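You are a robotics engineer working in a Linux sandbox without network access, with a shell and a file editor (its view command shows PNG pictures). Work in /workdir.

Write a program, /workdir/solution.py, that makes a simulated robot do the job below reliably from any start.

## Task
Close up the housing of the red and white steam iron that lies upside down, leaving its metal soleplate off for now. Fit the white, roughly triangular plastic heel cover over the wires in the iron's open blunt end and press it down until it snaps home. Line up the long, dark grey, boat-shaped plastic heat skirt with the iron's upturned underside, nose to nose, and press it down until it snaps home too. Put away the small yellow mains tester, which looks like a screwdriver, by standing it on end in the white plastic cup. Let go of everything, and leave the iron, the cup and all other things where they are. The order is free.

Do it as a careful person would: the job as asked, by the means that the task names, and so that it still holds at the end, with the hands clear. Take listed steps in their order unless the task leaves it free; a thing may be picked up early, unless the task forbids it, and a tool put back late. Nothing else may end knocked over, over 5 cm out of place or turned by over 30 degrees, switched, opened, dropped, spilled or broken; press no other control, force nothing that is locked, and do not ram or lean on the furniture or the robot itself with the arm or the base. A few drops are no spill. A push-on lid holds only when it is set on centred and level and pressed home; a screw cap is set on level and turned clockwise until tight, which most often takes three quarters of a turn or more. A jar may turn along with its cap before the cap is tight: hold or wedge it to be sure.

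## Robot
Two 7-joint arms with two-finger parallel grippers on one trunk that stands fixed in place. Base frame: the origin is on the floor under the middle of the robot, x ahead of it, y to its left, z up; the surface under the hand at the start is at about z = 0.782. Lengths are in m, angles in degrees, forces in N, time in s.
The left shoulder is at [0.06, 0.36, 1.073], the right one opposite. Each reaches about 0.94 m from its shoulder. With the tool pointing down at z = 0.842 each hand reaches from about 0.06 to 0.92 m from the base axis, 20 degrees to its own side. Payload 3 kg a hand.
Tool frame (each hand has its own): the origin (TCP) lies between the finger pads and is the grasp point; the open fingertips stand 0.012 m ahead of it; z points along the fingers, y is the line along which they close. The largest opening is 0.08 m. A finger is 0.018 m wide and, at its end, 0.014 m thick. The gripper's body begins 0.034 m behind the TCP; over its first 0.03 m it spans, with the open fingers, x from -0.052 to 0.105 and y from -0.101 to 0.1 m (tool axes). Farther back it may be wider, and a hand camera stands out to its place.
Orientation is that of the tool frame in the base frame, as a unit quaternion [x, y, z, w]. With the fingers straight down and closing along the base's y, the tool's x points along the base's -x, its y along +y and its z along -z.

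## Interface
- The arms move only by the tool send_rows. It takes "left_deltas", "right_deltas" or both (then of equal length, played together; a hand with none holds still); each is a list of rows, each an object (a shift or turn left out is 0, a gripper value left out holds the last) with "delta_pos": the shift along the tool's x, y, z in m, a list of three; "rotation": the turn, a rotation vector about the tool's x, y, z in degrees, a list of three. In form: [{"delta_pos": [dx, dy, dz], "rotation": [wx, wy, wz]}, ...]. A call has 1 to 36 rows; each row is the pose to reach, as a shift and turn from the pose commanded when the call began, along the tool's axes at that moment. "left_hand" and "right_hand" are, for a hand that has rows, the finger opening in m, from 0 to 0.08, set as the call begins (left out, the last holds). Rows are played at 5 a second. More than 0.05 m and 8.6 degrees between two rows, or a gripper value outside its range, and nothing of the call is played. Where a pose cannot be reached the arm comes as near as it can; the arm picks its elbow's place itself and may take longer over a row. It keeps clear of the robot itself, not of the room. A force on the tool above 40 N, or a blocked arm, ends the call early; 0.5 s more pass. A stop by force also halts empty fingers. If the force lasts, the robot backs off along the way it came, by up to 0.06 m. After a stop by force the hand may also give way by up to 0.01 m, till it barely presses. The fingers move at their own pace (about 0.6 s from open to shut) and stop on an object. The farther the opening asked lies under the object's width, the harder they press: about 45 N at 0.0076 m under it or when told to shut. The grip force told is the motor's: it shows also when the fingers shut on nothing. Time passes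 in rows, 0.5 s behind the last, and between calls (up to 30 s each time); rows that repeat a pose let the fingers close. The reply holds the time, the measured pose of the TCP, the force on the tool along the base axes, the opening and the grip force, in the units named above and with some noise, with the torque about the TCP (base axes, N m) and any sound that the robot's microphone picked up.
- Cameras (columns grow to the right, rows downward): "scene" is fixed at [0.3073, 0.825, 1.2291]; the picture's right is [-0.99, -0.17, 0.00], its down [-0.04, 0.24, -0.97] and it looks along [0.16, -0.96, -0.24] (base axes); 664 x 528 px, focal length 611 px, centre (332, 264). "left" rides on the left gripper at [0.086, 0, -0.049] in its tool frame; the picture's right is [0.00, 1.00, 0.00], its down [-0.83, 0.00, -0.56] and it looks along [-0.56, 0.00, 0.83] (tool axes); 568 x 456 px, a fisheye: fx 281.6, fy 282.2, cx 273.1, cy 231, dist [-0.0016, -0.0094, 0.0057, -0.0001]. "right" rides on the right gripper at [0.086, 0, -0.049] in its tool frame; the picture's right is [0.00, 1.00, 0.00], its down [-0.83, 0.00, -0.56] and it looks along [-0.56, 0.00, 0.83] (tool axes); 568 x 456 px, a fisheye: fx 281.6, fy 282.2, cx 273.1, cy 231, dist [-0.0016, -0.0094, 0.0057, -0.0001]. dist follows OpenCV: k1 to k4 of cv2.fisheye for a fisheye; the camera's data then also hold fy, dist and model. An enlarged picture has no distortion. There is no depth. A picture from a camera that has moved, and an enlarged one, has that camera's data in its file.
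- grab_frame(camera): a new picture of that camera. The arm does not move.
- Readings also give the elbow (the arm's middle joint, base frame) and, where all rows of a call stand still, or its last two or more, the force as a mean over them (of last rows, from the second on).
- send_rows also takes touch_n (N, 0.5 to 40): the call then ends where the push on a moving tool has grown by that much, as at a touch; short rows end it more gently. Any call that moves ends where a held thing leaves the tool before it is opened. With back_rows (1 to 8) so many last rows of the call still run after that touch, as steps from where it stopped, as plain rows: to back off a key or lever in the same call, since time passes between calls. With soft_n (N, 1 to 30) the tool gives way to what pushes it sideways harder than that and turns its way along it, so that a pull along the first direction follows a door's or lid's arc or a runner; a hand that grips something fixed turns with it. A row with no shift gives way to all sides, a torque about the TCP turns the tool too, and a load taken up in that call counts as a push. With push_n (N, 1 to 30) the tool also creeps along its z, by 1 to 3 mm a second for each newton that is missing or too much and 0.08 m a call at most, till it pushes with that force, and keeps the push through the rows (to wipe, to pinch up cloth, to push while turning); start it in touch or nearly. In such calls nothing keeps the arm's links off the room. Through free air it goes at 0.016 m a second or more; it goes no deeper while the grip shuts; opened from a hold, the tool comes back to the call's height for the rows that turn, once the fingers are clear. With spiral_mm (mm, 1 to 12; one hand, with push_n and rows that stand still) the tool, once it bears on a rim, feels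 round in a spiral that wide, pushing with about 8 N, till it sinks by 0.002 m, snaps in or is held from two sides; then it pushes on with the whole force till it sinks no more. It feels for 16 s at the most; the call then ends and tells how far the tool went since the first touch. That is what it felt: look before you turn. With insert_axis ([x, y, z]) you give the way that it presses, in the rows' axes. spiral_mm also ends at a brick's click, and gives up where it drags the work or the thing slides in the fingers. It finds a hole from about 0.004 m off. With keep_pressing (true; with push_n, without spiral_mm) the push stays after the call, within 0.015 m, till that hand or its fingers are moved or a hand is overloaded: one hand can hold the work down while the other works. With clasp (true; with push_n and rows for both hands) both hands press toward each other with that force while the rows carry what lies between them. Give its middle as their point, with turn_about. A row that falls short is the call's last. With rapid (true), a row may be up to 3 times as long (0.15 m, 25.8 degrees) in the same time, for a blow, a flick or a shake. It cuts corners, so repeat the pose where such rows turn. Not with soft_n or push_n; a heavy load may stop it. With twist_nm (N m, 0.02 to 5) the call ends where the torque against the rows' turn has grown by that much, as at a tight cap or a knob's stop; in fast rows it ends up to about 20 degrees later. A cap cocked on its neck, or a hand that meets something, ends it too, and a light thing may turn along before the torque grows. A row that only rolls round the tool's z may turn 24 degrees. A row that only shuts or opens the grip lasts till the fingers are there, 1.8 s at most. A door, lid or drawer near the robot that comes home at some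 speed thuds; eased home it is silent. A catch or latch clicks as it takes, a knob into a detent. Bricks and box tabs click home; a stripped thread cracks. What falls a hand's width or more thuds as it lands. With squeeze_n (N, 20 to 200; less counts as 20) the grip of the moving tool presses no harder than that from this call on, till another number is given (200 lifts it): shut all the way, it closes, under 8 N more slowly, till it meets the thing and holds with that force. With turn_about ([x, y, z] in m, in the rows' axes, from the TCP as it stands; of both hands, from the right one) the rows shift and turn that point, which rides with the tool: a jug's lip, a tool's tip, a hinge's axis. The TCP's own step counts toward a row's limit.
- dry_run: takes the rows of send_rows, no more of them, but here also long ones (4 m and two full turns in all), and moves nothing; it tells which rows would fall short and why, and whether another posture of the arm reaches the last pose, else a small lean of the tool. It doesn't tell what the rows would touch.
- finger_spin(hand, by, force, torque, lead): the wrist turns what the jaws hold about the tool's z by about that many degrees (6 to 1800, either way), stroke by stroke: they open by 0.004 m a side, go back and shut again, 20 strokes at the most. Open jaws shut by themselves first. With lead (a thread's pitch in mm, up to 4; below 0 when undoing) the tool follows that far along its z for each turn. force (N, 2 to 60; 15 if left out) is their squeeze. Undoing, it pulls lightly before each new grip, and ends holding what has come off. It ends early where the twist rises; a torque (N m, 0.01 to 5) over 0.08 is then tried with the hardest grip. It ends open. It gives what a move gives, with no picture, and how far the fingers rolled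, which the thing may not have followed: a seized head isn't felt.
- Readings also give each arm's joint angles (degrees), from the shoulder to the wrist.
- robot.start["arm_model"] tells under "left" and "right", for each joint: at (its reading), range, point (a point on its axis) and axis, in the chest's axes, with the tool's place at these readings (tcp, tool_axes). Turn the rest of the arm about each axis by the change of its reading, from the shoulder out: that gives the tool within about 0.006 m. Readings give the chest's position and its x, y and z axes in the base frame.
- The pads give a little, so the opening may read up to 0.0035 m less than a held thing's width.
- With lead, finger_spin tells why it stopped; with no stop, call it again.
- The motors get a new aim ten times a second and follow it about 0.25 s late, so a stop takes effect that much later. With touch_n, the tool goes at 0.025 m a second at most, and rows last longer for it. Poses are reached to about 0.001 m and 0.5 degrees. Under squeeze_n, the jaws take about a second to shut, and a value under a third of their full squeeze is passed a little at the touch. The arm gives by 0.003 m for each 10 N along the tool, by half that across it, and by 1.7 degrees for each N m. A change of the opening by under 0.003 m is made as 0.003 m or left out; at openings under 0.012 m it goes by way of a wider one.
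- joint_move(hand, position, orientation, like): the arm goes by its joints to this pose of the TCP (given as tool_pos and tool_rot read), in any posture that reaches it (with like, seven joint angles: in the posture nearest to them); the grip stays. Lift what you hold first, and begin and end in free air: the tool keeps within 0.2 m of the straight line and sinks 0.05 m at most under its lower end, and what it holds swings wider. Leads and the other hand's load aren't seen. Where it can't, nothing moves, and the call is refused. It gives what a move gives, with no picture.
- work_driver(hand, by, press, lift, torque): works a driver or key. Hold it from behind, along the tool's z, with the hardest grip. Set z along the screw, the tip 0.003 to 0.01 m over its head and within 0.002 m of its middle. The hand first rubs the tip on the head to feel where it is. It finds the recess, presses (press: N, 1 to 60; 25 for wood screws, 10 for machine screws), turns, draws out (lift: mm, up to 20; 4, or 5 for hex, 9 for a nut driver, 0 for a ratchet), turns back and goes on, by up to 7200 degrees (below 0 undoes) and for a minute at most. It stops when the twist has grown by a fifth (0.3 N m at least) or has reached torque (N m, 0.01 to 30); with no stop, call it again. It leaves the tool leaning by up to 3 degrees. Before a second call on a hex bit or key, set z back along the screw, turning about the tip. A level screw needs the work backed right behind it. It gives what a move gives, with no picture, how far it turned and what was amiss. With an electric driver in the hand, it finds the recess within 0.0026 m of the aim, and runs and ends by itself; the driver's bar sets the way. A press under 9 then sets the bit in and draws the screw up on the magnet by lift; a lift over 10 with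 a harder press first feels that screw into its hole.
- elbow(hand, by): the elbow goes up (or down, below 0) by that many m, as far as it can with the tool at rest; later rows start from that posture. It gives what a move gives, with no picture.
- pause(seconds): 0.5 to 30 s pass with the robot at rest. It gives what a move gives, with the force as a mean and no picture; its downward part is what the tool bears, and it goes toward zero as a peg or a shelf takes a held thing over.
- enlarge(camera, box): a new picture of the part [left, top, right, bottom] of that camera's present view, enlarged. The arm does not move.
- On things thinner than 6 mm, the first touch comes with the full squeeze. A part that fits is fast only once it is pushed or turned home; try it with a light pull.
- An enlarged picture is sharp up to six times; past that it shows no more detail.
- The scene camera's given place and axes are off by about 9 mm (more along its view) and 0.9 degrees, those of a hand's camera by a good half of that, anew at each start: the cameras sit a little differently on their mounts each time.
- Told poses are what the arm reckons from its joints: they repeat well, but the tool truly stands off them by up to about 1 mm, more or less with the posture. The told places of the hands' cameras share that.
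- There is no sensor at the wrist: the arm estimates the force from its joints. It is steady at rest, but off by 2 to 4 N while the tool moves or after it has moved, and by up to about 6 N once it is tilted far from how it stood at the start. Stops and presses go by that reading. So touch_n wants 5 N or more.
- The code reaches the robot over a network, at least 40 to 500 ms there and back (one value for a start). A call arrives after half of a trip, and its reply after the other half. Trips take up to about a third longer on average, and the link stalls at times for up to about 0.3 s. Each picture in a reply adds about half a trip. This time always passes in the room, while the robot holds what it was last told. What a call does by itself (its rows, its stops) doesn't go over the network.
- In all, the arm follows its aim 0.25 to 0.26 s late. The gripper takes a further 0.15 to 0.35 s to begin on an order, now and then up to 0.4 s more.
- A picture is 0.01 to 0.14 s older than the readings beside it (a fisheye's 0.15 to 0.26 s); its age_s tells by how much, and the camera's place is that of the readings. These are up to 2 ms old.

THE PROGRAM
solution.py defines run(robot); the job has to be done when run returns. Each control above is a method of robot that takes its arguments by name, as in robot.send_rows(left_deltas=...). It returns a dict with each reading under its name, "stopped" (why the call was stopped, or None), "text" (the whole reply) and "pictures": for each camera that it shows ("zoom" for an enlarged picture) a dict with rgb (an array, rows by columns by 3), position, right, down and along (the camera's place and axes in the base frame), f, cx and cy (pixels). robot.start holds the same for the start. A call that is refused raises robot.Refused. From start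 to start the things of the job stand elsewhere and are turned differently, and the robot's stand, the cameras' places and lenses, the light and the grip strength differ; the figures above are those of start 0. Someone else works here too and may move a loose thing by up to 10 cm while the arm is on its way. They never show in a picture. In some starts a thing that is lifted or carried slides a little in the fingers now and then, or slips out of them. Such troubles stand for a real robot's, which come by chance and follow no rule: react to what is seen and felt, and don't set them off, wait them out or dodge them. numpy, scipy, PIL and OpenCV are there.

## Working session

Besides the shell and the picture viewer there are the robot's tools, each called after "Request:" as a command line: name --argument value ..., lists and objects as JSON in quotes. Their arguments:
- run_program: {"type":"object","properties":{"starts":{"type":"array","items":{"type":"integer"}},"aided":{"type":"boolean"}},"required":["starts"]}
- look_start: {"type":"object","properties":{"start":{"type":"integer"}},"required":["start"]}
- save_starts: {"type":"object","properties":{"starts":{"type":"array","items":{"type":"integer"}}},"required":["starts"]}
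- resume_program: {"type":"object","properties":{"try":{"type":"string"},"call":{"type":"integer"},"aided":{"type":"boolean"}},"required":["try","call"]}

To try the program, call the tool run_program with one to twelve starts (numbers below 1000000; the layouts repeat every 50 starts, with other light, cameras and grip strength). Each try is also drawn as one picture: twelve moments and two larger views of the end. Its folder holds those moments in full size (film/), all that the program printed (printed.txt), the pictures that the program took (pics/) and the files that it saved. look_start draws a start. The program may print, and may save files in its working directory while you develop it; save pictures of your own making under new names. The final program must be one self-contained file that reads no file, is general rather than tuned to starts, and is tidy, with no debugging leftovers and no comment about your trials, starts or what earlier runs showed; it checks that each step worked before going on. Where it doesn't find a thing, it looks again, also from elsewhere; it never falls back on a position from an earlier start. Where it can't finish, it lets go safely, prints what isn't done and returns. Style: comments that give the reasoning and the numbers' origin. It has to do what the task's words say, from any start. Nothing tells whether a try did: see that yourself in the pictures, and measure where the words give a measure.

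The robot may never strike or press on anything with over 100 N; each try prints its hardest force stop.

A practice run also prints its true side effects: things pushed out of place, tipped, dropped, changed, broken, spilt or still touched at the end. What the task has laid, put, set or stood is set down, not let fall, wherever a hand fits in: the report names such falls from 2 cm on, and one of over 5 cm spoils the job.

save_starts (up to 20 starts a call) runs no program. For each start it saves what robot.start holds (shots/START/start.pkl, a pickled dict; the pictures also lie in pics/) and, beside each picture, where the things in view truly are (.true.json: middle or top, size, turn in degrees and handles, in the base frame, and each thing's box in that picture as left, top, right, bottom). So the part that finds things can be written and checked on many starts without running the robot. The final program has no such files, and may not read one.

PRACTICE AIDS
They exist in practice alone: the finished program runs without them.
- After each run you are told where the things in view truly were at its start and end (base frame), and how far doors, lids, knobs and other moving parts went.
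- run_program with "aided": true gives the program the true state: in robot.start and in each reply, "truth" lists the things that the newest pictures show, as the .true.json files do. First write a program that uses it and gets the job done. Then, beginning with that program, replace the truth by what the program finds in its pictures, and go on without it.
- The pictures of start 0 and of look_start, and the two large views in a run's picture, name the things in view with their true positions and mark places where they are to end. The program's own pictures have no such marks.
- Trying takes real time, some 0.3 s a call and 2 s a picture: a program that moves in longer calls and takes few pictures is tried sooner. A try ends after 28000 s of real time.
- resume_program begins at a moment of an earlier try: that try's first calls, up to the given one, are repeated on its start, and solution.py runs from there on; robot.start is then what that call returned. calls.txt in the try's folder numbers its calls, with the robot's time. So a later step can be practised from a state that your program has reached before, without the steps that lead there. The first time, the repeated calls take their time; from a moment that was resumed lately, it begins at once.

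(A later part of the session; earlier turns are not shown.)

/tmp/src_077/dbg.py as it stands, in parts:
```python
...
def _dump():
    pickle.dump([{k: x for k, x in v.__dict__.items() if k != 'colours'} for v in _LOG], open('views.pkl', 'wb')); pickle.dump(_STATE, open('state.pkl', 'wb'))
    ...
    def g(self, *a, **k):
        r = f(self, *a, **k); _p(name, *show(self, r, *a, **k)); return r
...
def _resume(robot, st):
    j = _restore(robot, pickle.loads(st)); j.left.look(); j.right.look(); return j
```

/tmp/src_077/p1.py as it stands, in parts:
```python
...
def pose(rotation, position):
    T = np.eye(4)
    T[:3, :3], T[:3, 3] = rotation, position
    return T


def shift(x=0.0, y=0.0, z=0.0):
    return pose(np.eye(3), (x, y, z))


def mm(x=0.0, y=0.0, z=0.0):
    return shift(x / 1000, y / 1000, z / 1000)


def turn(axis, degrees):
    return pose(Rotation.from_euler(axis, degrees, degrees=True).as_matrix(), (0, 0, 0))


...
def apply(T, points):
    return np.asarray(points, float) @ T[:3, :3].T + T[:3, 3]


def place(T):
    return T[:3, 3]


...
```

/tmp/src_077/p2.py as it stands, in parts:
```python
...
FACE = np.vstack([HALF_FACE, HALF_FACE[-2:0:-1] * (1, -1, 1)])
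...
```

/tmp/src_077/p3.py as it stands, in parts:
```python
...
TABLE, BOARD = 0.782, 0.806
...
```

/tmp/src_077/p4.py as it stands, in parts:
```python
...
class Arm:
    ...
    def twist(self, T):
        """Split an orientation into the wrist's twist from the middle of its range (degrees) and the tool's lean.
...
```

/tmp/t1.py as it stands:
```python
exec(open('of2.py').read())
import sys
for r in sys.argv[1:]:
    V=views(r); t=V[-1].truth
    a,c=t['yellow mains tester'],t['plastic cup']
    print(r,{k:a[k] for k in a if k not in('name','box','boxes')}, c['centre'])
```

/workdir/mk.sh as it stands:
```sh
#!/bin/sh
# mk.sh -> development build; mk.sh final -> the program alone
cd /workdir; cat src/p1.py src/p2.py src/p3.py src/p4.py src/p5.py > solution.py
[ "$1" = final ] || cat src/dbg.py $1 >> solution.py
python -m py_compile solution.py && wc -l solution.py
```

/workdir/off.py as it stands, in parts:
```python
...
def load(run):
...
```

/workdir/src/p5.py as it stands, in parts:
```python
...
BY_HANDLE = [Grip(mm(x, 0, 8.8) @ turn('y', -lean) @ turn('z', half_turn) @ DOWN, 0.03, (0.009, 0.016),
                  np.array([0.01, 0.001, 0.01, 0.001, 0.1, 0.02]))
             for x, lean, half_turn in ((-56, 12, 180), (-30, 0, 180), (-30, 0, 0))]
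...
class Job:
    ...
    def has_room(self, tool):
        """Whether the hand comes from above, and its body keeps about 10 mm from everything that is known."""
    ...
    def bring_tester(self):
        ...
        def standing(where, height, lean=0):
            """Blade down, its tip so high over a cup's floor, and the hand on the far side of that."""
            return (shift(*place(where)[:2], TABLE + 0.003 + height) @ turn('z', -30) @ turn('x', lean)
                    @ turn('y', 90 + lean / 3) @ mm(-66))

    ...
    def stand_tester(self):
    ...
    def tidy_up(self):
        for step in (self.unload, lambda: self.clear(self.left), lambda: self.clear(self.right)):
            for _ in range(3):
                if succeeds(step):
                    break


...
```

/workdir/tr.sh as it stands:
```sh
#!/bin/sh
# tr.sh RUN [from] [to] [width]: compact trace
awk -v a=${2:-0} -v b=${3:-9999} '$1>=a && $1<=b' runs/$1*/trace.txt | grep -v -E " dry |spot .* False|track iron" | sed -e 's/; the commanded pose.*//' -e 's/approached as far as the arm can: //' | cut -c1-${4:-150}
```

```bash
cd /workdir && sed -i "s/@ turn('z', -30) @ turn('x', lean)/@ turn('z', -30) @ turn('x', -lean)/" src/p5.py && python st.py 078_start102 31 27 && cat > src/x6.py <<'E'
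def run(robot):
  try:
    j = _resume(robot, _ST); left, right = j.left, j.right
    j.cup.pose = mm(320.6, 32, 782.5); j.tester.home = mm(487, -79, 788) @ turn('z', 180)
    j.tester.pose = j.tester.home; right.close_on = lambda *a: None
    right.load, right.grip, right.hold = j.tester, BY_HANDLE[0], BY_HANDLE[0].pose
    j.pick = lambda t: None; j.convey = lambda *a: None
    j.stand_tester(); j.tidy_up(); print('done', j.tester.done)
  finally: _dump()
E
./mk.sh "src/st.py src/x6.py"
```

```text
1477 solution.py
```

Request:
resume_program --try "078_start102" --call 38 --aided true

```text
start 102: the program ran to its end; ended at 116 s after 16 calls; force stops 0; side effects: none; picture: runs/081_start102/film.png
truly, at the start (base frame, m): steam iron housing middle [0.901, -0.016, 0.867], turned 66.0 degrees; yellow mains tester middle [0.486, -0.08, 0.788], turned -90.0 degrees; plastic cup middle [0.321, 0.033, 0.83], turned -22.0 degrees; iron heel cover middle [0.541, 0.149, 0.789], turned -56.0 degrees; iron soleplate middle [0.713, -0.085, 0.815], turned 147.0 degrees; red steam seal middle [0.733, 0.112, 0.809], turned -90.0 degrees; black rag middle [0.676, -0.375, 0.799], its own corners [[0.662, -0.21, 0.785], [0.586, -0.525, 0.785], [0.706, -0.524, 0.785], [0.779, -0.232, 0.809]], 56% lying open; bit case lid middle [0.779, 0.15, 0.819], turned to -0.0 degrees (shut 0.0, open 165.0); screwdriver bit case middle [0.776, 0.158, 0.81], turned -63.0 degrees; large fibre router front antenna middle [0.814, 0.421, 0.838], turned to 4.4 degrees (shut 4.0, open 95.0); iron heat skirt middle [0.882, 0.016, 0.941], turned 57.0 degrees
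truly, at the end (base frame, m): steam iron housing middle [0.901, -0.016, 0.867], turned 66.0 degrees; yellow mains tester middle [0.336, 0.042, 0.848], turned 62.0 degrees; plastic cup middle [0.321, 0.033, 0.83], turned -22.0 degrees; black rag middle [0.676, -0.375, 0.799], its own corners [[0.662, -0.21, 0.785], [0.586, -0.525, 0.785], [0.706, -0.524, 0.785], [0.779, -0.232, 0.809]], 56% lying open; fan motor shaft middle [0.789, -0.594, 0.913], turned to -0.0 degrees (shut 0.0, open 360.0); large fibre router front antenna middle [0.814, 0.421, 0.838], turned to 4.4 degrees (shut 4.0, open 95.0); white fan capacitor middle [0.809, -0.405, 0.818], turned -36.0 degrees; steel spring clip middle [0.793, -0.36, 0.808], turned -148.0 degrees; ceiling fan motor middle [0.789, -0.594, 0.823], turned -90.0 degrees; pliers handle middle [0.822, -0.315, 0.812], turned to 0.0 degrees (shut 0.0, open 32.0); iron heel cover middle [0.541, 0.149, 0.789], turned -56.0 degrees; fan canopy middle [0.877, -0.401, 0.841], turned -162.0 degrees
truly, parts that move: bit case lid turns from 0 (shut) to 165 (open) degrees: -0 at the start, -0 to -0 on the way, -0 at the end; large fibre router front antenna turns from 4 (shut) to 95 (open) degrees: 4.4 at the start, 4.4 to 4.4 on the way, 4.4 at the end; fan motor shaft turns from 0 (shut) to 360 (open) degrees: -0 at the start, -0 to -0 on the way, -0 at the end; pliers handle turns from 0 (shut) to 32 (open) degrees: 0 at the start, 0 to 0 on the way, 0 at the end
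done True
```

```bash
cd /workdir && ./tr.sh 081 0 999 200; cut -c1-100 runs/081*/joints.txt | head; python /tmp/t1.py 081
```

```text
  5  92.7 track cup [321.1  30.4 782.1   0.5   1. ] [0.51, 0.51]
  5  92.7 see_in_hand right mains tester [ 0.9  0.  -1.2  0.   0.1  0.7] [0.43]
  7  98.2 touch stopped in row 9 (right hand): [0.3546, 0.0469, 0.9035] [4.8, 1.7, -2.3] 14
 14 111.1 track cup [320.8  32.1 783.4   1.9   1. ] [0.57, 0.56]
 14 111.1 tester_in_cup [0.34 0.05 0.9 ]
3 right [ -12   18   46  125   53   91 -138] [ 327.5   28.2 1027.7] [2.7, 0.8, -2.1] 0.0119 ['bring_
6 right [  -3   40   38  115   45   84 -127] [354.   46.9 915.1] [3.7, 1.6, -3.4] 0.0119 ['bring_tes
7 right [  -2   42   37  114   44   84 -127] [354.6  46.9 903.5] [4.8, 1.7, -2.3] 0.0119 ['bring_tes
8 right [  -2   42   37  114   44   84 -127] [354.6  47.  903.5] [4.6, 1.7, -2.6] 0.0301 ['run', 'st
9 right [  -4   44   35  107   41   90 -125] [406.6  17.7 910.7] [3.9, 2.3, -3.5] 0.0301 ['stand_tes
10 right [-29 -13  20 120   5  72 -75] [ 550.1 -419.7 1149.9] [1.2, -1.6, 0.1] 0.0301 ['stand_tester
11 left [   5  -35    6  167   49   58 -118] [347.3 213.1 993. ] [0.6, 1.2, -1.9] 0.0801 ['tester_in
13 left [   8  -24   33  142   16   59 -110] [ 374.    73.6 1053.7] [-0.9, 0.3, 0.5] 0.0801 ['tester
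15 left [   6  -26   32  139   16   64 -111] [ 374.    74.6 1083.8] [-1.4, -0.2, -0.6] 0.0801 ['succ
16 left [-23 -12  15 120   4  71 -74] [ 550.4  420.  1148.7] [-1.7, 1.0, -0.5] 0.0801 ['clear', 'par
081 {'centre': [0.336, 0.042, 0.848], 'size': [0.013, 0.013, 0.132], 'yaw': 62.0, 'tilt': 164, 'foot_top_z': [0.782, 0.914]} [0.321, 0.033, 0.83]
```

```bash
cd /workdir && ./mk.sh final && awk 'length>120{print FILENAME": "FNR": "length}' src/p?.py; python -m pyflakes solution.py 2>&1 | head; sed -n 1,62p src/p5.py
```

```text
1369 solution.py
src/p3.py: 100: 121
src/p4.py: 217: 123
src/p5.py: 143: 121
src/p5.py: 345: 124
src/p5.py: 358: 127
python3.13: No module named pyflakes
# -------------------------------------------------------------------------------------------------------- the job

# Where the two parts sit on the housing once they are home, measured in pictures of the closed iron.
SKIRT_SEAT = mm(18.7, 1, 61) @ turn('z', 0.3)
COVER_SEAT = mm(-147, 0, 2) @ turn('y', 90)

# Slack for refine, in m and radians. A thing at rest is level, but the cover tips by up to 2 degrees on its bar.
RESTING = np.array([0.02, 0.02, 0.001, 0.002, 0.002, 0.2])
ROCKING = np.array([0.02, 0.02, 0.0015, 0.02, 0.02, 0.2])
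FREE = np.array([0.02, 0.02, 0.02, 0.1, 0.1, 0.2])
KNOWN = np.array([0.0007, 0.0007, 0.0016, 0.007, 0.007, 0.007])
ALONG_X = np.array([0.006, 0.0003, 0.0003, 0.002, 0.002, 0.002])

# A gripped thing can slide and turn only in the plane of the pads, which gives each grip its slack. The iron lies
# near the end of the arms' reach, so the hand works on it leaning toward its left flank, which faces the robot.
# The skirt is too wide for the jaws, but has an upright tab of 2.5 x 22 x 21 mm at its rear end.
BY_TAB = Grip(mm(-121, 5, 23.5) @ turn('x', -35) @ turn('z', 90) @ DOWN, 0.02, (0.0015, 0.005),
              np.array([0.001, 0.004, 0.004, 0.006, 0.02, 0.01]))
# Shut fingertips press on its floor here, inside the rim that bears it, so that it does not tip.
SKIRT_PRESS = mm(-65, 20, 26) @ turn('x', -45) @ turn('z', 90) @ DOWN
# The cover goes on upright, held from above by its bar. The inner finger has to end above the housing's rear wall,
# or it is wedged in between the two.
BY_BAR = Grip(mm(-63.5, 3, 0) @ turn('y', -90) @ turn('x', -25) @ turn('z', 90) @ DOWN, 0.03, (0.011, 0.017),
              np.array([0.004, 0.004, 0.001, 0.01, 0.01, 0.05]))
# No grip from the table gives that, so the left hand picks it up and hands it over. If it lies hollow side up, it is
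# taken by its wall. If not, the only parallel faces are those of the bar's ends, which project by 4 mm; the inner
# finger is slid up to the wall for that. The first grip of each list is the one that suits the handover.
BY_WALL = [Grip(mm(x, y, 8 + abs(lean) / 10) @ turn('z', heading + half_turn) @ DOWN @ turn('y', lean), 0.018 + wall,
                (wall - 0.002, wall + 0.003), np.array([0.004, 0.0015, 0.004, 0.015, 0.05, 0.03]))
           for lean in (0, 30, -15) for half_turn in (0, 180)
           for x, y, heading, wall in ((15, -37, 20, 0.004), (15, 37, -20, 0.004), (-58.3, 0, 90, 0.008),
                                       (56.5, 0, 90, 0.012))]
BY_END = [Grip(mm(-58.3, -63.5 * side, -7.5) @ turn('z', -90 * side * outward), 0.022, (0.006, 0.011),
               np.array([0.0015, 0.002, 0.004, 0.05, 0.015, 0.03]), 0.004 * outward)
          for outward in (1, -1) for side in (1, -1)]
# After a fall it may lean on something. Then it is taken by its faces, wherever its edge is free.
BY_EDGE = [Grip(mm(x, y, 0) @ turn('z', inward + lean) @ turn('y', 90) @ turn('z', roll), 0.032, (0.007, 0.017), FREE)
           for lean in (0, 20, -20, 40, -40) for roll in (90, -90)
           for x, y, inward in ((57, 0, 180), (15, 35, -115), (15, -35, 115), (-58, 55, -50), (-58, -55, 50),
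                                (-60, 25, 0), (-60, 0, 0), (-60, -25, 0))]
# It is handed over above the bare mat, tip down, with the gripped side toward the left arm.
HANDOVER = shift(0.56, 0.04, 0.92) @ turn('z', 75) @ turn('y', 70)
HANDOVER_BY_WALL, HANDOVER_BY_END = HANDOVER @ turn('z', 15), HANDOVER @ turn('x', 180)
# The tester is taken with the fingertips 2 mm over the table. For the cup, it is taken at the end of its handle, and
# the hand leans toward that end, so that it still comes from above when the tester is upright.
BY_HANDLE = [Grip(mm(x, 0, 8.8) @ turn('y', -lean) @ turn('z', half_turn) @ DOWN, 0.03, (0.009, 0.016),
                  np.array([0.01, 0.001, 0.01, 0.001, 0.1, 0.02]))
             for x, lean, half_turn in ((-56, 12, 180), (-30, 0, 180), (-30, 0, 0))]

# A right fit bears out 0.5 to 0.95 of a model's edges, a wrong one under 0.35.
ENOUGH = 0.4
# Eye, target and heading of the right camera's views of the bench; the left takes their mirror images.
# The wide range of headings is what tells an error of the mount from a shift of the scene.
SURVEY = [((0.42, -0.08, 1.15), (0.48, -0.03, 0.78), 0), ((0.45, -0.10, 1.00), (0.78, -0.06, 0.82), 0),
          ((0.60, 0.09, 1.12), (0.64, -0.03, 0.80), -50), ((0.64, -0.30, 1.10), (0.68, -0.03, 0.80), 90),
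          ((0.78, -0.10, 1.20), (0.64, -0.04, 0.80), 140), ((0.80, -0.08, 1.22), (0.86, -0.05, 0.85), 140)]
# The bench is searched in squares round these points, since which edges show depends on where a thing lies.
PATCHES = [(x, y) for y in (0, -0.36, 0.36) for x in (0.44, 0.86)]
# Points on the gripper's body and camera, in the tool frame.
HAND = np.vstack([grid((-0.035, 0.0, 0.035), np.linspace(-0.1, 0.1, 9), z).reshape(-1, 3) for z in (-0.034, -0.08)]
                 + [grid((0.065, 0.105), (-0.025, 0.025), z).reshape(-1, 3) for z in (-0.034, -0.07)])
# The way from the iron to the peg on its board's front edge, which is 54 mm high and so can meet a low hand's body.
```

```bash
cd /workdir && cat > /tmp/t9.py <<'E'
import json,glob,numpy as np
for f in ('p1','p2','p3','p4','p5'): exec(open('src/%s.py'%f).read())
L=[]
for s in range(50):
    d={}
    for f in glob.glob('shots/%d/**/*.true.json'%s,recursive=True):
        t=json.load(open(f)); t=t if isinstance(t,list) else t.get('things',t)
        for x in t: d[x['name']]=x
    L.append((np.array(d['plastic cup']['centre'][:2]),np.array(d['steam iron housing']['centre'][:2])-(.901,-.066)))
class R: start={'pictures':{}}
j=Job(R); rng=np.random.default_rng(0)
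def ok(t):
    w=[n for n,(a,g) in enumerate(t.ways) if j.has_room(t.pose@g.pose) and abs(a.twist(t.pose@g.pose)[0])<150]
    return 0 if not w else 2 if w[0]<len(t.wanted) else 1
for mode in ('moved','fell','cover moved','cover fell','cover fell down'):
    res=[]
    for k in range(600):
        cup,o=L[k%50]; j.cup.pose=shift(*cup,TABLE); j.housing.pose=j.housing.home=shift(.895+o[0],-.0635+o[1],.867)@turn('z',65.7)
        a=rng.uniform(0,7); r=rng.uniform(.03,.1); d=r*np.array([np.cos(a),np.sin(a)])
        if mode=='moved': t=j.tester; T=shift(*(.487,-.129)+o+d,.7885)@turn('z',180+rng.uniform(-30,30))
        elif mode=='fell': t=j.tester; u=rng.uniform(); T=shift(*((.487,-.129)+o)*u+(1-u)*cup+d*.7,.7885)@turn('z',rng.uniform(0,360))
        elif mode=='cover moved': t=j.cover; T=shift(*(.541,.1)+o+d,.789)@turn('z',-38+rng.uniform(-30,30))
        else: t=j.cover; T=shift(*np.array((.55,.05))+d,.789)@turn('z',rng.uniform(0,360))@turn('x',180*(mode[-4:]=='down'))
        P=apply(T,np.outer(np.linspace(-.066,.066,9),(1,0,0))) if t is j.tester else apply(T,FACE)
        if (np.hypot(*(P[:,:2]-cup).T)<.036).any() or (np.hypot(*(P-place(j.housing.pose))[:,:2].T)<.25).any(): continue
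        t.pose=T; res.append(ok(t))
    print(mode,len(res),np.bincount(res,minlength=3)/len(res))
E
python /tmp/t9.py
```

```text
moved 584 [0.14041096 0.21061644 0.6489726 ]
fell 434 [0.47004608 0.17511521 0.35483871]
cover moved 576 [0.00173611 0.38888889 0.609375  ]
cover fell 496 [0.00201613 0.60282258 0.39516129]
cover fell down 490 [0.17142857 0.45918367 0.36938776]
```

```bash
cd /workdir && python - <<'E'
import json,glob
d={}
for s in (0,3,6,9,10,11,12,13):
  for f in glob.glob('shots/%d/**/*.true.json'%s,recursive=True):
    t=json.load(open(f)); t=t if isinstance(t,list) else t.get('things',t)
    for x in t: d[(x['name'],round(x['centre'][0],1) if 'screw' in x['name'] else 0)]=x
for k,x in sorted(d.items(),key=lambda kv:kv[1]['centre'][0]):
    if x['centre'][0]<.86: print(k[0],x['centre'],x.get('size'),x.get('yaw'),x.get('foot_top_z'))
E
grep -H -E "(track|spot) mains tester" runs/0[2-9]*/trace.txt | grep -v False | sed -e 's#runs/##' -e 's#/trace.txt##' | awk -F'[][]' '{split($2,a," "); k=int(a[1]/15)" "int(a[2]/15); r=substr($1,1,14); if (seen[r k]++==0) print substr($1,1,26), $2}' | awk '{print}' | head -70 | cut -c1-70 | paste - - 
```

```text
plastic cup [0.393, -0.035, 0.83] [0.074, 0.072, 0.1] 156.0 [0.78, 0.88]
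yellow mains tester [0.486, -0.13, 0.788] [0.013, 0.013, 0.132] -90.0 [0.782, 0.795]
iron heel cover [0.541, 0.099, 0.789] [0.015, 0.12, 0.126] -56.0 [0.782, 0.797]
black rag [0.676, -0.425, 0.799] None None None
iron soleplate [0.713, -0.135, 0.815] [0.207, 0.106, 0.018] 147.0 [0.806, 0.824]
red steam seal [0.733, 0.062, 0.809] [0.014, 0.014, 0.007] -90.0 [0.806, 0.813]
screwdriver bit case [0.776, 0.108, 0.81] [0.146, 0.076, 0.008] -63.0 [0.806, 0.814]
bit case lid [0.779, 0.1, 0.819] None None None
long red screwdriver [0.783, -0.239, 0.816] [0.021, 0.021, 0.288] -87.0 [0.806, 0.827]
steel spring clip [0.793, -0.41, 0.808] [0.062, 0.017, 0.004] -148.0 [0.806, 0.81]
white fan capacitor [0.809, -0.454, 0.818] [0.027, 0.025, 0.069] -36.0 [0.801, 0.834]
large fibre router front antenna [0.814, 0.371, 0.838] None None None
pliers handle [0.822, -0.364, 0.812] None None None
red pliers [0.837, -0.376, 0.813] [0.205, 0.044, 0.013] 38.0 [0.806, 0.819]
green screwdriver [0.851, -0.275, 0.821] [0.029, 0.029, 0.231] -80.0 [0.806, 0.835]
023_start0:202 441.8 spot   487.7 -131.7  788.7 -179.7    1. 	023_start0:206 464.8 spot   487.  -129.   788.6 -180.     1. 
023_start0:208 466.8 spot   543.8 -111.5  788.4  179.     1. 	023_start0:215 480.5 spot   546.6 -109.1  788.4  179.7    1. 
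023_start0:217 482.5 track  546.2 -108.9  788.3  179.8    1. 	023_start0:225 498.3 spot   546.4 -109.2  788.4  179.3    1. 
023_start0:227 500.4 track  546.2 -108.9  788.4  179.9    1. 	023_start0:235 516.1 spot   546.4 -109.2  788.5  179.6    1. 
023_start0:237 518.2 track  546.2 -109.   788.4  179.7    1. 	027_start1: 46 262.5 track 487.  -80.7 788.5 179.6   1. 
027_start1: 48 264.9 track 487.6 -80.4 788.1 179.9   1. 	028_start0:375 759.9 spot   487.8 -131.3  788.6 -180.     1. 
028_start0:378 766.9 track  488.1 -130.2  788.8  179.7    1. 	028_start0:380 768.6 track  488.6 -130.   788.6  179.2    1. 
028_start0:386 780.1 track  489.  -130.5  788.1  179.4    1. 	028_start0:388 781.8 track  489.2 -130.2  788.3  179.1    1. 
028_start0:398 799.4 track  487.9 -131.6  788.  -179.7    1. 	028_start0:400 801.1 track  487.8 -131.3  788.3 -179.6    1. 
028_start0:406 812.9 track  487.8 -131.9  788.2 -179.7    1. 	028_start0:408 814.6 track  488.2 -131.4  788.6 -179.7    1. 
028_start0:418 832.4 track  487.8 -130.5  788.6  178.9    1. 	028_start0:420 834.1 track  487.9 -131.   788.5 -179.6    1. 
028_start1:106 233.2 spot  487.8 -79.3 788.1 179.6   1. 	028_start1:109 240.6 track 486.9 -78.9 788.2 179.4   1. 
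028_start1:111 243.0 track  487.   -78.8  788.1 -179.8    1. 	037_start0: 26  42.1 spot   487.7 -131.4  788.3 -179.9    1. 
037_start0: 29  78.7 track  487.2 -131.   788.5  179.6    1. 	037_start0: 31  80.4 track  487.  -130.3  788.5  179.9    1. 
037_start0: 41 103.6 spot   495.  -133.3  812.5 -176.2    1. 	037_start0: 44 107.7 track  496.8 -133.   812.5 -177.5    1. 
037_start0: 46 109.5 spot   507.1 -132.7  788.4 -176.7    1. 	037_start0: 49 113.0 track  506.6 -132.   788.5 -177.8    1. 
037_start0: 51 114.7 track  507.  -131.9  788.5 -178.     1. 	037_start13: 26  45.9 spot  487.7 -132.4  788.5  180.     1. 
037_start13: 30  84.1 trac  486.4 -131.2  788.3  179.8    1. 	037_start18: 26  44.4 spot  487.2 -180.5  788.4  179.9    1. 
037_start18: 29  81.1 trac  486.2 -179.7  788.6  179.8    1. 	037_start18: 31  83.1 trac  487.  -179.1  788.3  180.     1. 
037_start4: 26  51.0 spot   537.8 -132.8  788.6  179.8    1. 	037_start4: 29  60.6 track  536.6 -131.   788.4 -180.     1. 
037_start4: 31  64.2 track  536.7 -130.4  788.1  179.9    1. 	037_start7: 26  46.5 spot   537.8 -127.8  788.4  179.8    1. 
037_start7: 29  83.4 track  537.5 -128.3  788.3  179.6    1. 	037_start7: 31  85.5 spot   632.8 -138.   788.5 -179.4    1. 
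037_start7: 34  90.1 track  633.4 -136.9  788.8 -178.8    1. 	037_start7: 36  92.2 track  633.1 -137.1  788.5 -178.7    1. 
037_start7: 42 104.5 track  633.7 -136.4  788.4 -178.5    1. 	037_start7: 44 106.6 track  633.7 -136.3  788.4 -178.5    1. 
037_start7: 55 128.0 track  537.2 -126.9  788.4  178.9    1. 	037_start7: 57 130.1 track  537.  -127.4  788.4  178.7    1. 
053_start10: 26  44.7 spot  488.1 -132.3  788.4 -179.8    1. 	053_start10: 31  83.4 trac  487.1 -129.7  788.2  179.2    1. 
053_start18: 26  44.4 spot  487.3 -180.5  788.7  179.9    1. 	053_start18: 29  74.3 trac  486.4 -178.   788.8 -179.9    1. 
053_start18: 31  76.3 trac  486.8 -178.   788.5 -179.6    1. 	053_start22: 26  51.7 spot 487.2 -79.4 788.3 179.4   1. 
053_start22: 31  84.8 spot  528.  -146.4  787.7 -175.     1. 	053_start22: 46 120.3 spot  563.1 -165.   788.6 -172.7    1. 
053_start22: 49 125.2 trac  562.5 -164.6  788.4 -172.8    1. 	053_start22: 51 127.7 trac  562.3 -163.7  787.8 -173.2    1. 
053_start4: 26  50.7 spot   537.9 -132.6  788.6  179.8    1. 	053_start4: 29  88.1 track  536.7 -131.   788.5 -180.     1. 
053_start4: 31  90.6 track  536.6 -128.7  788.4 -179.6    1. 	053_start45: 26  42.5 spot  538.4 -179.7  788.1  179.5    1. 
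053_start45: 29  72.6 trac  538.5 -180.4  788.2  179.5    1. 	053_start45: 31  74.3 trac  538.2 -179.6  787.7  179.6    1. 
053_start7: 26  46.4 spot   537.8 -127.7  788.4  179.8    1. 	053_start7: 29  78.2 track  537.1 -127.9  788.4 -179.2    1. 
053_start7: 31  80.3 track  537.  -127.5  788.3 -179.4    1. 	053_start7: 41 105.7 spot   534.3 -127.9  812.5 -179.2    1. 
```

```bash
cd /workdir; wc -l src/p*.py; cat src/p1.py src/p2.py
```

```text
   83 src/p1.py
  130 src/p2.py
  336 src/p3.py
  225 src/p4.py
  595 src/p5.py
 1369 total
"""Snap the heat skirt and the heel cover onto the iron, and stand the mains tester in the cup.

Both hand cameras first look the bench over from many sides. Those pictures calibrate the cameras' mounts and show
where the things are: each is known by a wire model of its edges, which is searched for and then fitted to the
pictures. Every grip and every placing is preceded by a new look, and a step that goes wrong is begun again from
what the cameras then show.

Poses are 4 x 4 matrices in metres. The parts' own dimensions are written in millimetres.
"""
import functools
import itertools
from typing import NamedTuple

import cv2
import numpy as np
from scipy.interpolate import make_interp_spline
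from scipy.ndimage import maximum_filter
from scipy.optimize import least_squares
from scipy.spatial.transform import Rotation

# ---------------------------------------------------------------------------------------------------------- poses

UP = np.array([0.0, 0.0, 1.0])


def unit(v):
    v = np.asarray(v, float)
    return v / np.linalg.norm(v, axis=-1, keepdims=True)


def pose(rotation, position):
    T = np.eye(4)
    T[:3, :3], T[:3, 3] = rotation, position
    return T


def shift(x=0.0, y=0.0, z=0.0):
    return pose(np.eye(3), (x, y, z))


def mm(x=0.0, y=0.0, z=0.0):
    return shift(x / 1000, y / 1000, z / 1000)


def turn(axis, degrees):
    return pose(Rotation.from_euler(axis, degrees, degrees=True).as_matrix(), (0, 0, 0))


def spin(vector):
    return pose(Rotation.from_rotvec(vector).as_matrix(), (0, 0, 0))


def inverse(T):
    return pose(T[:3, :3].T, -T[:3, :3].T @ T[:3, 3])


def apply(T, points):
    return np.asarray(points, float) @ T[:3, :3].T + T[:3, 3]


def place(T):
    return T[:3, 3]


def rotvec(T):
    return Rotation.from_matrix(T[:3, :3]).as_rotvec()


def axes(z, y, position=(0, 0, 0)):
    """The pose with this z axis whose y axis lies nearest to the given one."""
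    z = unit(z)
    y = unit(np.asarray(y) - z * np.dot(y, z))
    return pose(np.column_stack([np.cross(y, z), y, z]), position)


def angle(a, b):
    return np.degrees(np.linalg.norm(rotvec(inverse(a) @ b)))


def near(a, b, distance, degrees=180):
    return np.linalg.norm(place(b) - place(a)) <= distance and angle(a, b) <= degrees


# --------------------------------------------------------------------------------------------------- wire models

# A model is an array with one row for each short piece of edge:
#   POINT, TANGENT  where the piece is and which way it runs
#   FACING, CONE    it shows from within the cone (a cosine) round that direction
#   STEP            how the colour on its left differs from that on its right, or ANY where the background decides
#   RADIUS          for the outline of a round body: how far left of the POINT, which is on the axis, the edge shows
POINT, TANGENT, FACING, STEP, CONE, RADIUS = slice(0, 3), slice(3, 6), slice(6, 9), slice(9, 12), 12, 13
BRIGHTER, REDDER, YELLOWER = np.eye(3)
ANY = np.zeros(3)
# A square edge shows as long as one of its two faces does: 135 degrees, less 10 for grazing views.
SQUARE = 125


def edge(corners, step=ANY, facing=UP, flare=0, cone=70, smooth=False, spacing=3.0, radius=0.0):
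    """An edge through corners given in mm. Flare tips its facing to the right by so many degrees."""
    corners = np.array(corners, float)
    along = np.r_[0, np.cumsum(np.linalg.norm(np.diff(corners, axis=0), axis=1))]
    line = make_interp_spline(along, corners / 1000, k=3 if smooth else 1)
    count = max(2, round(along[-1] / spacing))
    at = (np.arange(count) + 0.5) * along[-1] / count
    tangent = unit(line(at, 1))
    facing = Rotation.from_rotvec(tangent * flare, degrees=True).apply(unit(facing))
    looks = np.tile(np.r_[step, np.cos(np.radians(cone))], (count, 1))
    radius = np.interp(at, along, np.broadcast_to(radius, along.shape)) / 1000
    return np.column_stack([line(at), tangent, facing, looks, radius])


def level(corners, z):
    return [(x, y, z) for x, y in corners]


def circle(x, y, z, radius, spacing=2.0, **options):
    """A level circle, run anticlockwise so that its inside is on the left."""
    angles = np.linspace(0, 2 * np.pi, 13)
    corners = level(zip(x + radius * np.cos(angles), y + radius * np.sin(angles)), z)
    return edge(corners, smooth=True, spacing=spacing, **options)


def placed(T, model):
    model = model.copy()
    model[:, POINT] = apply(T, model[:, POINT])
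    for part in (TANGENT, FACING):
        model[:, part] = model[:, part] @ T[:3, :3].T
    return model


def both_sides(*edges):
    """The edges and their mirror images in y. Those run backwards, so that their left stays the same side."""
    model = np.vstack(edges)
    return np.vstack([model, model * np.r_[1, -1, 1, -1, 1, -1, 1, -1, 1, 1, 1, 1, 1, 1]])


# All dimensions below were triangulated from close pictures of the parts, to about half a millimetre.

# Housing, as it lies: origin at half height on its centre plane, x toward the nose, z up.
FLANK = dict(facing=(0, 1, -0.6), cone=65, smooth=True)
TANK_WINDOW = (-0.7, -0.2, -0.7)
HOUSING = both_sides(
    # the red oval round the handle, the blue-grey tank window, the red stripe up the nose
    edge([(-34.8, 26.4, -46.5), (-72.6, 26.7, -45.4), (-104.3, 26.6, -40), (-120.1, 27.3, -32.9), (-127.1, 29.4, -23.8),
          (-126.6, 32.8, -11.7), (-115.2, 39.7, 2.5), (-87.2, 45.4, 13.6), (-29.1, 49.9, 19.8), (28.8, 41.7, 18.1),
          (58.4, 30.9, 12.1), (74.3, 21.3, 2.4), (77.8, 13.1, -11.9), (69.8, 11.9, -25.6)], REDDER, **FLANK),
    edge([(78.1, 29.8, 31.9), (61.8, 35, 28.7), (25.1, 44.7, 25.3), (-19.7, 50.8, 25), (-51.6, 52.8, 27.8),
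          (-67.6, 53, 31.7)], TANK_WINDOW, **FLANK),
    edge([(-68.1, 53.1, 33.8), (-52.3, 55.6, 39.3), (-15.5, 56.8, 44), (32, 50, 44.7), (63.7, 40.4, 42.4),
          (79.8, 32.4, 39.1)], TANK_WINDOW, **FLANK),
    edge([(85.1, 7.3, -20.7), (108.6, 7.8, 7.4), (128.3, 7.7, 36.2)], REDDER, (0.4, 1, -0.6), cone=65),
    # what still shows from above with the skirt on: the side wall's top at the heel, and the lug for the cover
    edge([(-103, -52.8, 52), (-124, -50.7, 52)], BRIGHTER, (0, 0.2, 1), cone=45, spacing=1.5),
    edge(level([(-143, -53.4), (-137, -53.4), (-137, -46.2), (-143, -46.2), (-143, -53.4)], 55.6), BRIGHTER,
         cone=45, spacing=1.5))

# Heat skirt: origin under its middle, x toward the nose.
SKIRT = np.vstack([
    # the rim's top, which is cut down along the middle of the left side
    edge([(-102.7, -59.4, 14), (-69.1, -62.5, 15.2), (-35.2, -62.8, 15.1), (-1.4, -59.8, 15.2), (37.3, -51.3, 15.1),
          (75.9, -38, 12.6), (100.2, -25.9, 11.6), (120.2, -12.9, 12.7)], cone=65, smooth=True),
    edge([(120.2, 15.1, 11), (102.3, 25.4, 13.7), (84.9, 35.3, 12.4)], cone=65),
    edge([(67.8, 42.2, 3.2), (39.8, 52.3, 3.4), (9.9, 59.6, 3.6), (-20.2, 63.4, 3.6)], cone=65, smooth=True),
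    edge([(-32.3, 63.5, 11.4), (-54.5, 63.7, 11.9), (-78.5, 62.9, 10.6), (-102.7, 60.5, 10.5)], cone=65, smooth=True),
    # where the floor meets the rim, and the rear edge
    edge([(-103.6, -53.7, 4.2), (-70.3, -56.3, 4.7), (-34.9, -56.5, 4.5), (0.5, -53, 4.7), (40.6, -44.2, 2.7),
          (80, -26.9, 5.4), (100.3, -17.5, 2.7), (117.6, -7.7, 1.1)], BRIGHTER, (0, 0.4, 1), cone=60, smooth=True),
    edge([(117, 7.3, 3.1), (97.7, 18.7, 4.1), (79.1, 29, 2.6)], BRIGHTER, (0, -0.6, 1), cone=55),
    edge([(-40, 60.4, 3.4), (-70.2, 59.8, 3), (-103.4, 56.9, 2.5)], BRIGHTER, (0, -0.6, 1), cone=55),
    edge([(-123.2, -32.9, 2.8), (-123.2, -47.9, 2.9)], cone=60),
    edge([(-122.9, 47.9, 3.1), (-124.7, 26, 3.2)], cone=60),
    # the lower edge, for views from the side
    edge([(-115.2, 56.6, 1.9), (-70.2, 62.7, 1.8), (-19.8, 63, 1.9), (30.7, 54.7, 1.9), (81, 36.1, 2),
          (116.8, 15, 1.7)], BRIGHTER, (0, 1, -0.6), cone=60, smooth=True),
    # brass contacts, screw posts, holes
    both_sides(circle(-90.2, 20, 6.9, 4, spacing=1.5, step=YELLOWER),
               circle(-102.1, 34, 15.7, 1.1, spacing=1.2, step=-BRIGHTER, cone=45)),
    circle(-113.1, -38.9, 3, 5, cone=45), circle(-54.1, 4.6, 2.7, 8.8, cone=50), circle(33.1, 2, 2.3, 10.3, cone=60),
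    circle(-71.6, -5.6, 3.4, 8.2, step=-BRIGHTER, cone=40),
    edge(level([(-38.9, 19.5), (-28.8, 6.3), (-17, 12), (-27.2, 27.9), (-38.9, 19.5)], 3), cone=55)])

# Heel cover: origin in its middle, x toward the tip, z out of its hollow side. A wall 10 mm high runs round it,
# and a bar of 9 x 15 x 120 mm closes its wide end.
WALL = [(63, 0), (60.8, 7.6), (51, 18.6), (31, 30.9), (1, 45.4), (-29, 53.7), (-54, 55.8)]
BAR = [(-54, 60), (-62.7, 60), (-62.7, 0)]
HOLLOW = np.vstack([
    both_sides(edge(level([(60.6, 0), (58.9, 6.6), (49.6, 16.9), (29.9, 28.7), (0, 42.9), (-29.4, 50.8), (-54, 52.9)],
                          4.4), -BRIGHTER, flare=-35, cone=45, smooth=True),
               edge([(-54, 0, 7.5), (-54, 60, 7.5)], flare=45)),
    circle(18.7, 0, 4.3, 4, step=BRIGHTER, cone=60),
    circle(18.7, 0, 4.3, 1.4, spacing=1.0, step=-BRIGHTER, cone=60)])
COVER = np.vstack([HOLLOW, both_sides(
    edge(level(WALL, 4.5), flare=45, cone=SQUARE, smooth=True),
    edge(level(WALL, -5.5), flare=135, cone=SQUARE, smooth=True),
    edge(level(BAR, 7.5), flare=45, cone=SQUARE),
    edge(level(BAR, -7.5), flare=135, cone=SQUARE),
    edge([(-62.7, 59.8, 7.5), (-62.7, 59.8, -7.5)], facing=(-1, 1, 0), cone=SQUARE, spacing=1.5))])

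# Its outline as one polygon.
HALF_FACE = np.array(level(WALL, 5) + level([(-54, 60), (-62.7, 60), (-62.7, 40), (-62.7, 20), (-62.7, 0)], 7.5)) / 1000
FACE = np.vstack([HALF_FACE, HALF_FACE[-2:0:-1] * (1, -1, 1)])

# Mains tester: origin in its middle, x toward the blade. Only its yellow part is modelled: the outline and both ends.
TESTER = np.vstack([
    both_sides(edge([(x, 0, 0) for x in (-64, -14, -2, 8, 14, 16.5, 42)], YELLOWER, cone=180,
                    radius=(-7.2, -7, -5.2, -6.3, -6.3, -3.6, -3.6))),
    placed(mm(-64.5) @ turn('y', -90), circle(0, 0, 0, 6.8, spacing=1.5, step=-YELLOWER, flare=90, cone=60)),
    placed(mm(42) @ turn('y', 90), circle(0, 0, 0, 3.6, spacing=1.5, step=-YELLOWER, flare=90, cone=60))])

# Cup: origin under its middle. The rim's outer and inner edge, and the foot.
CUP = np.vstack([circle(0, 0, 98, 36.8, spacing=4), circle(0, 0, 98, 35, spacing=4, step=-BRIGHTER),
                 circle(0, 0, 0, 27.5, spacing=4, flare=90, cone=75)])
```

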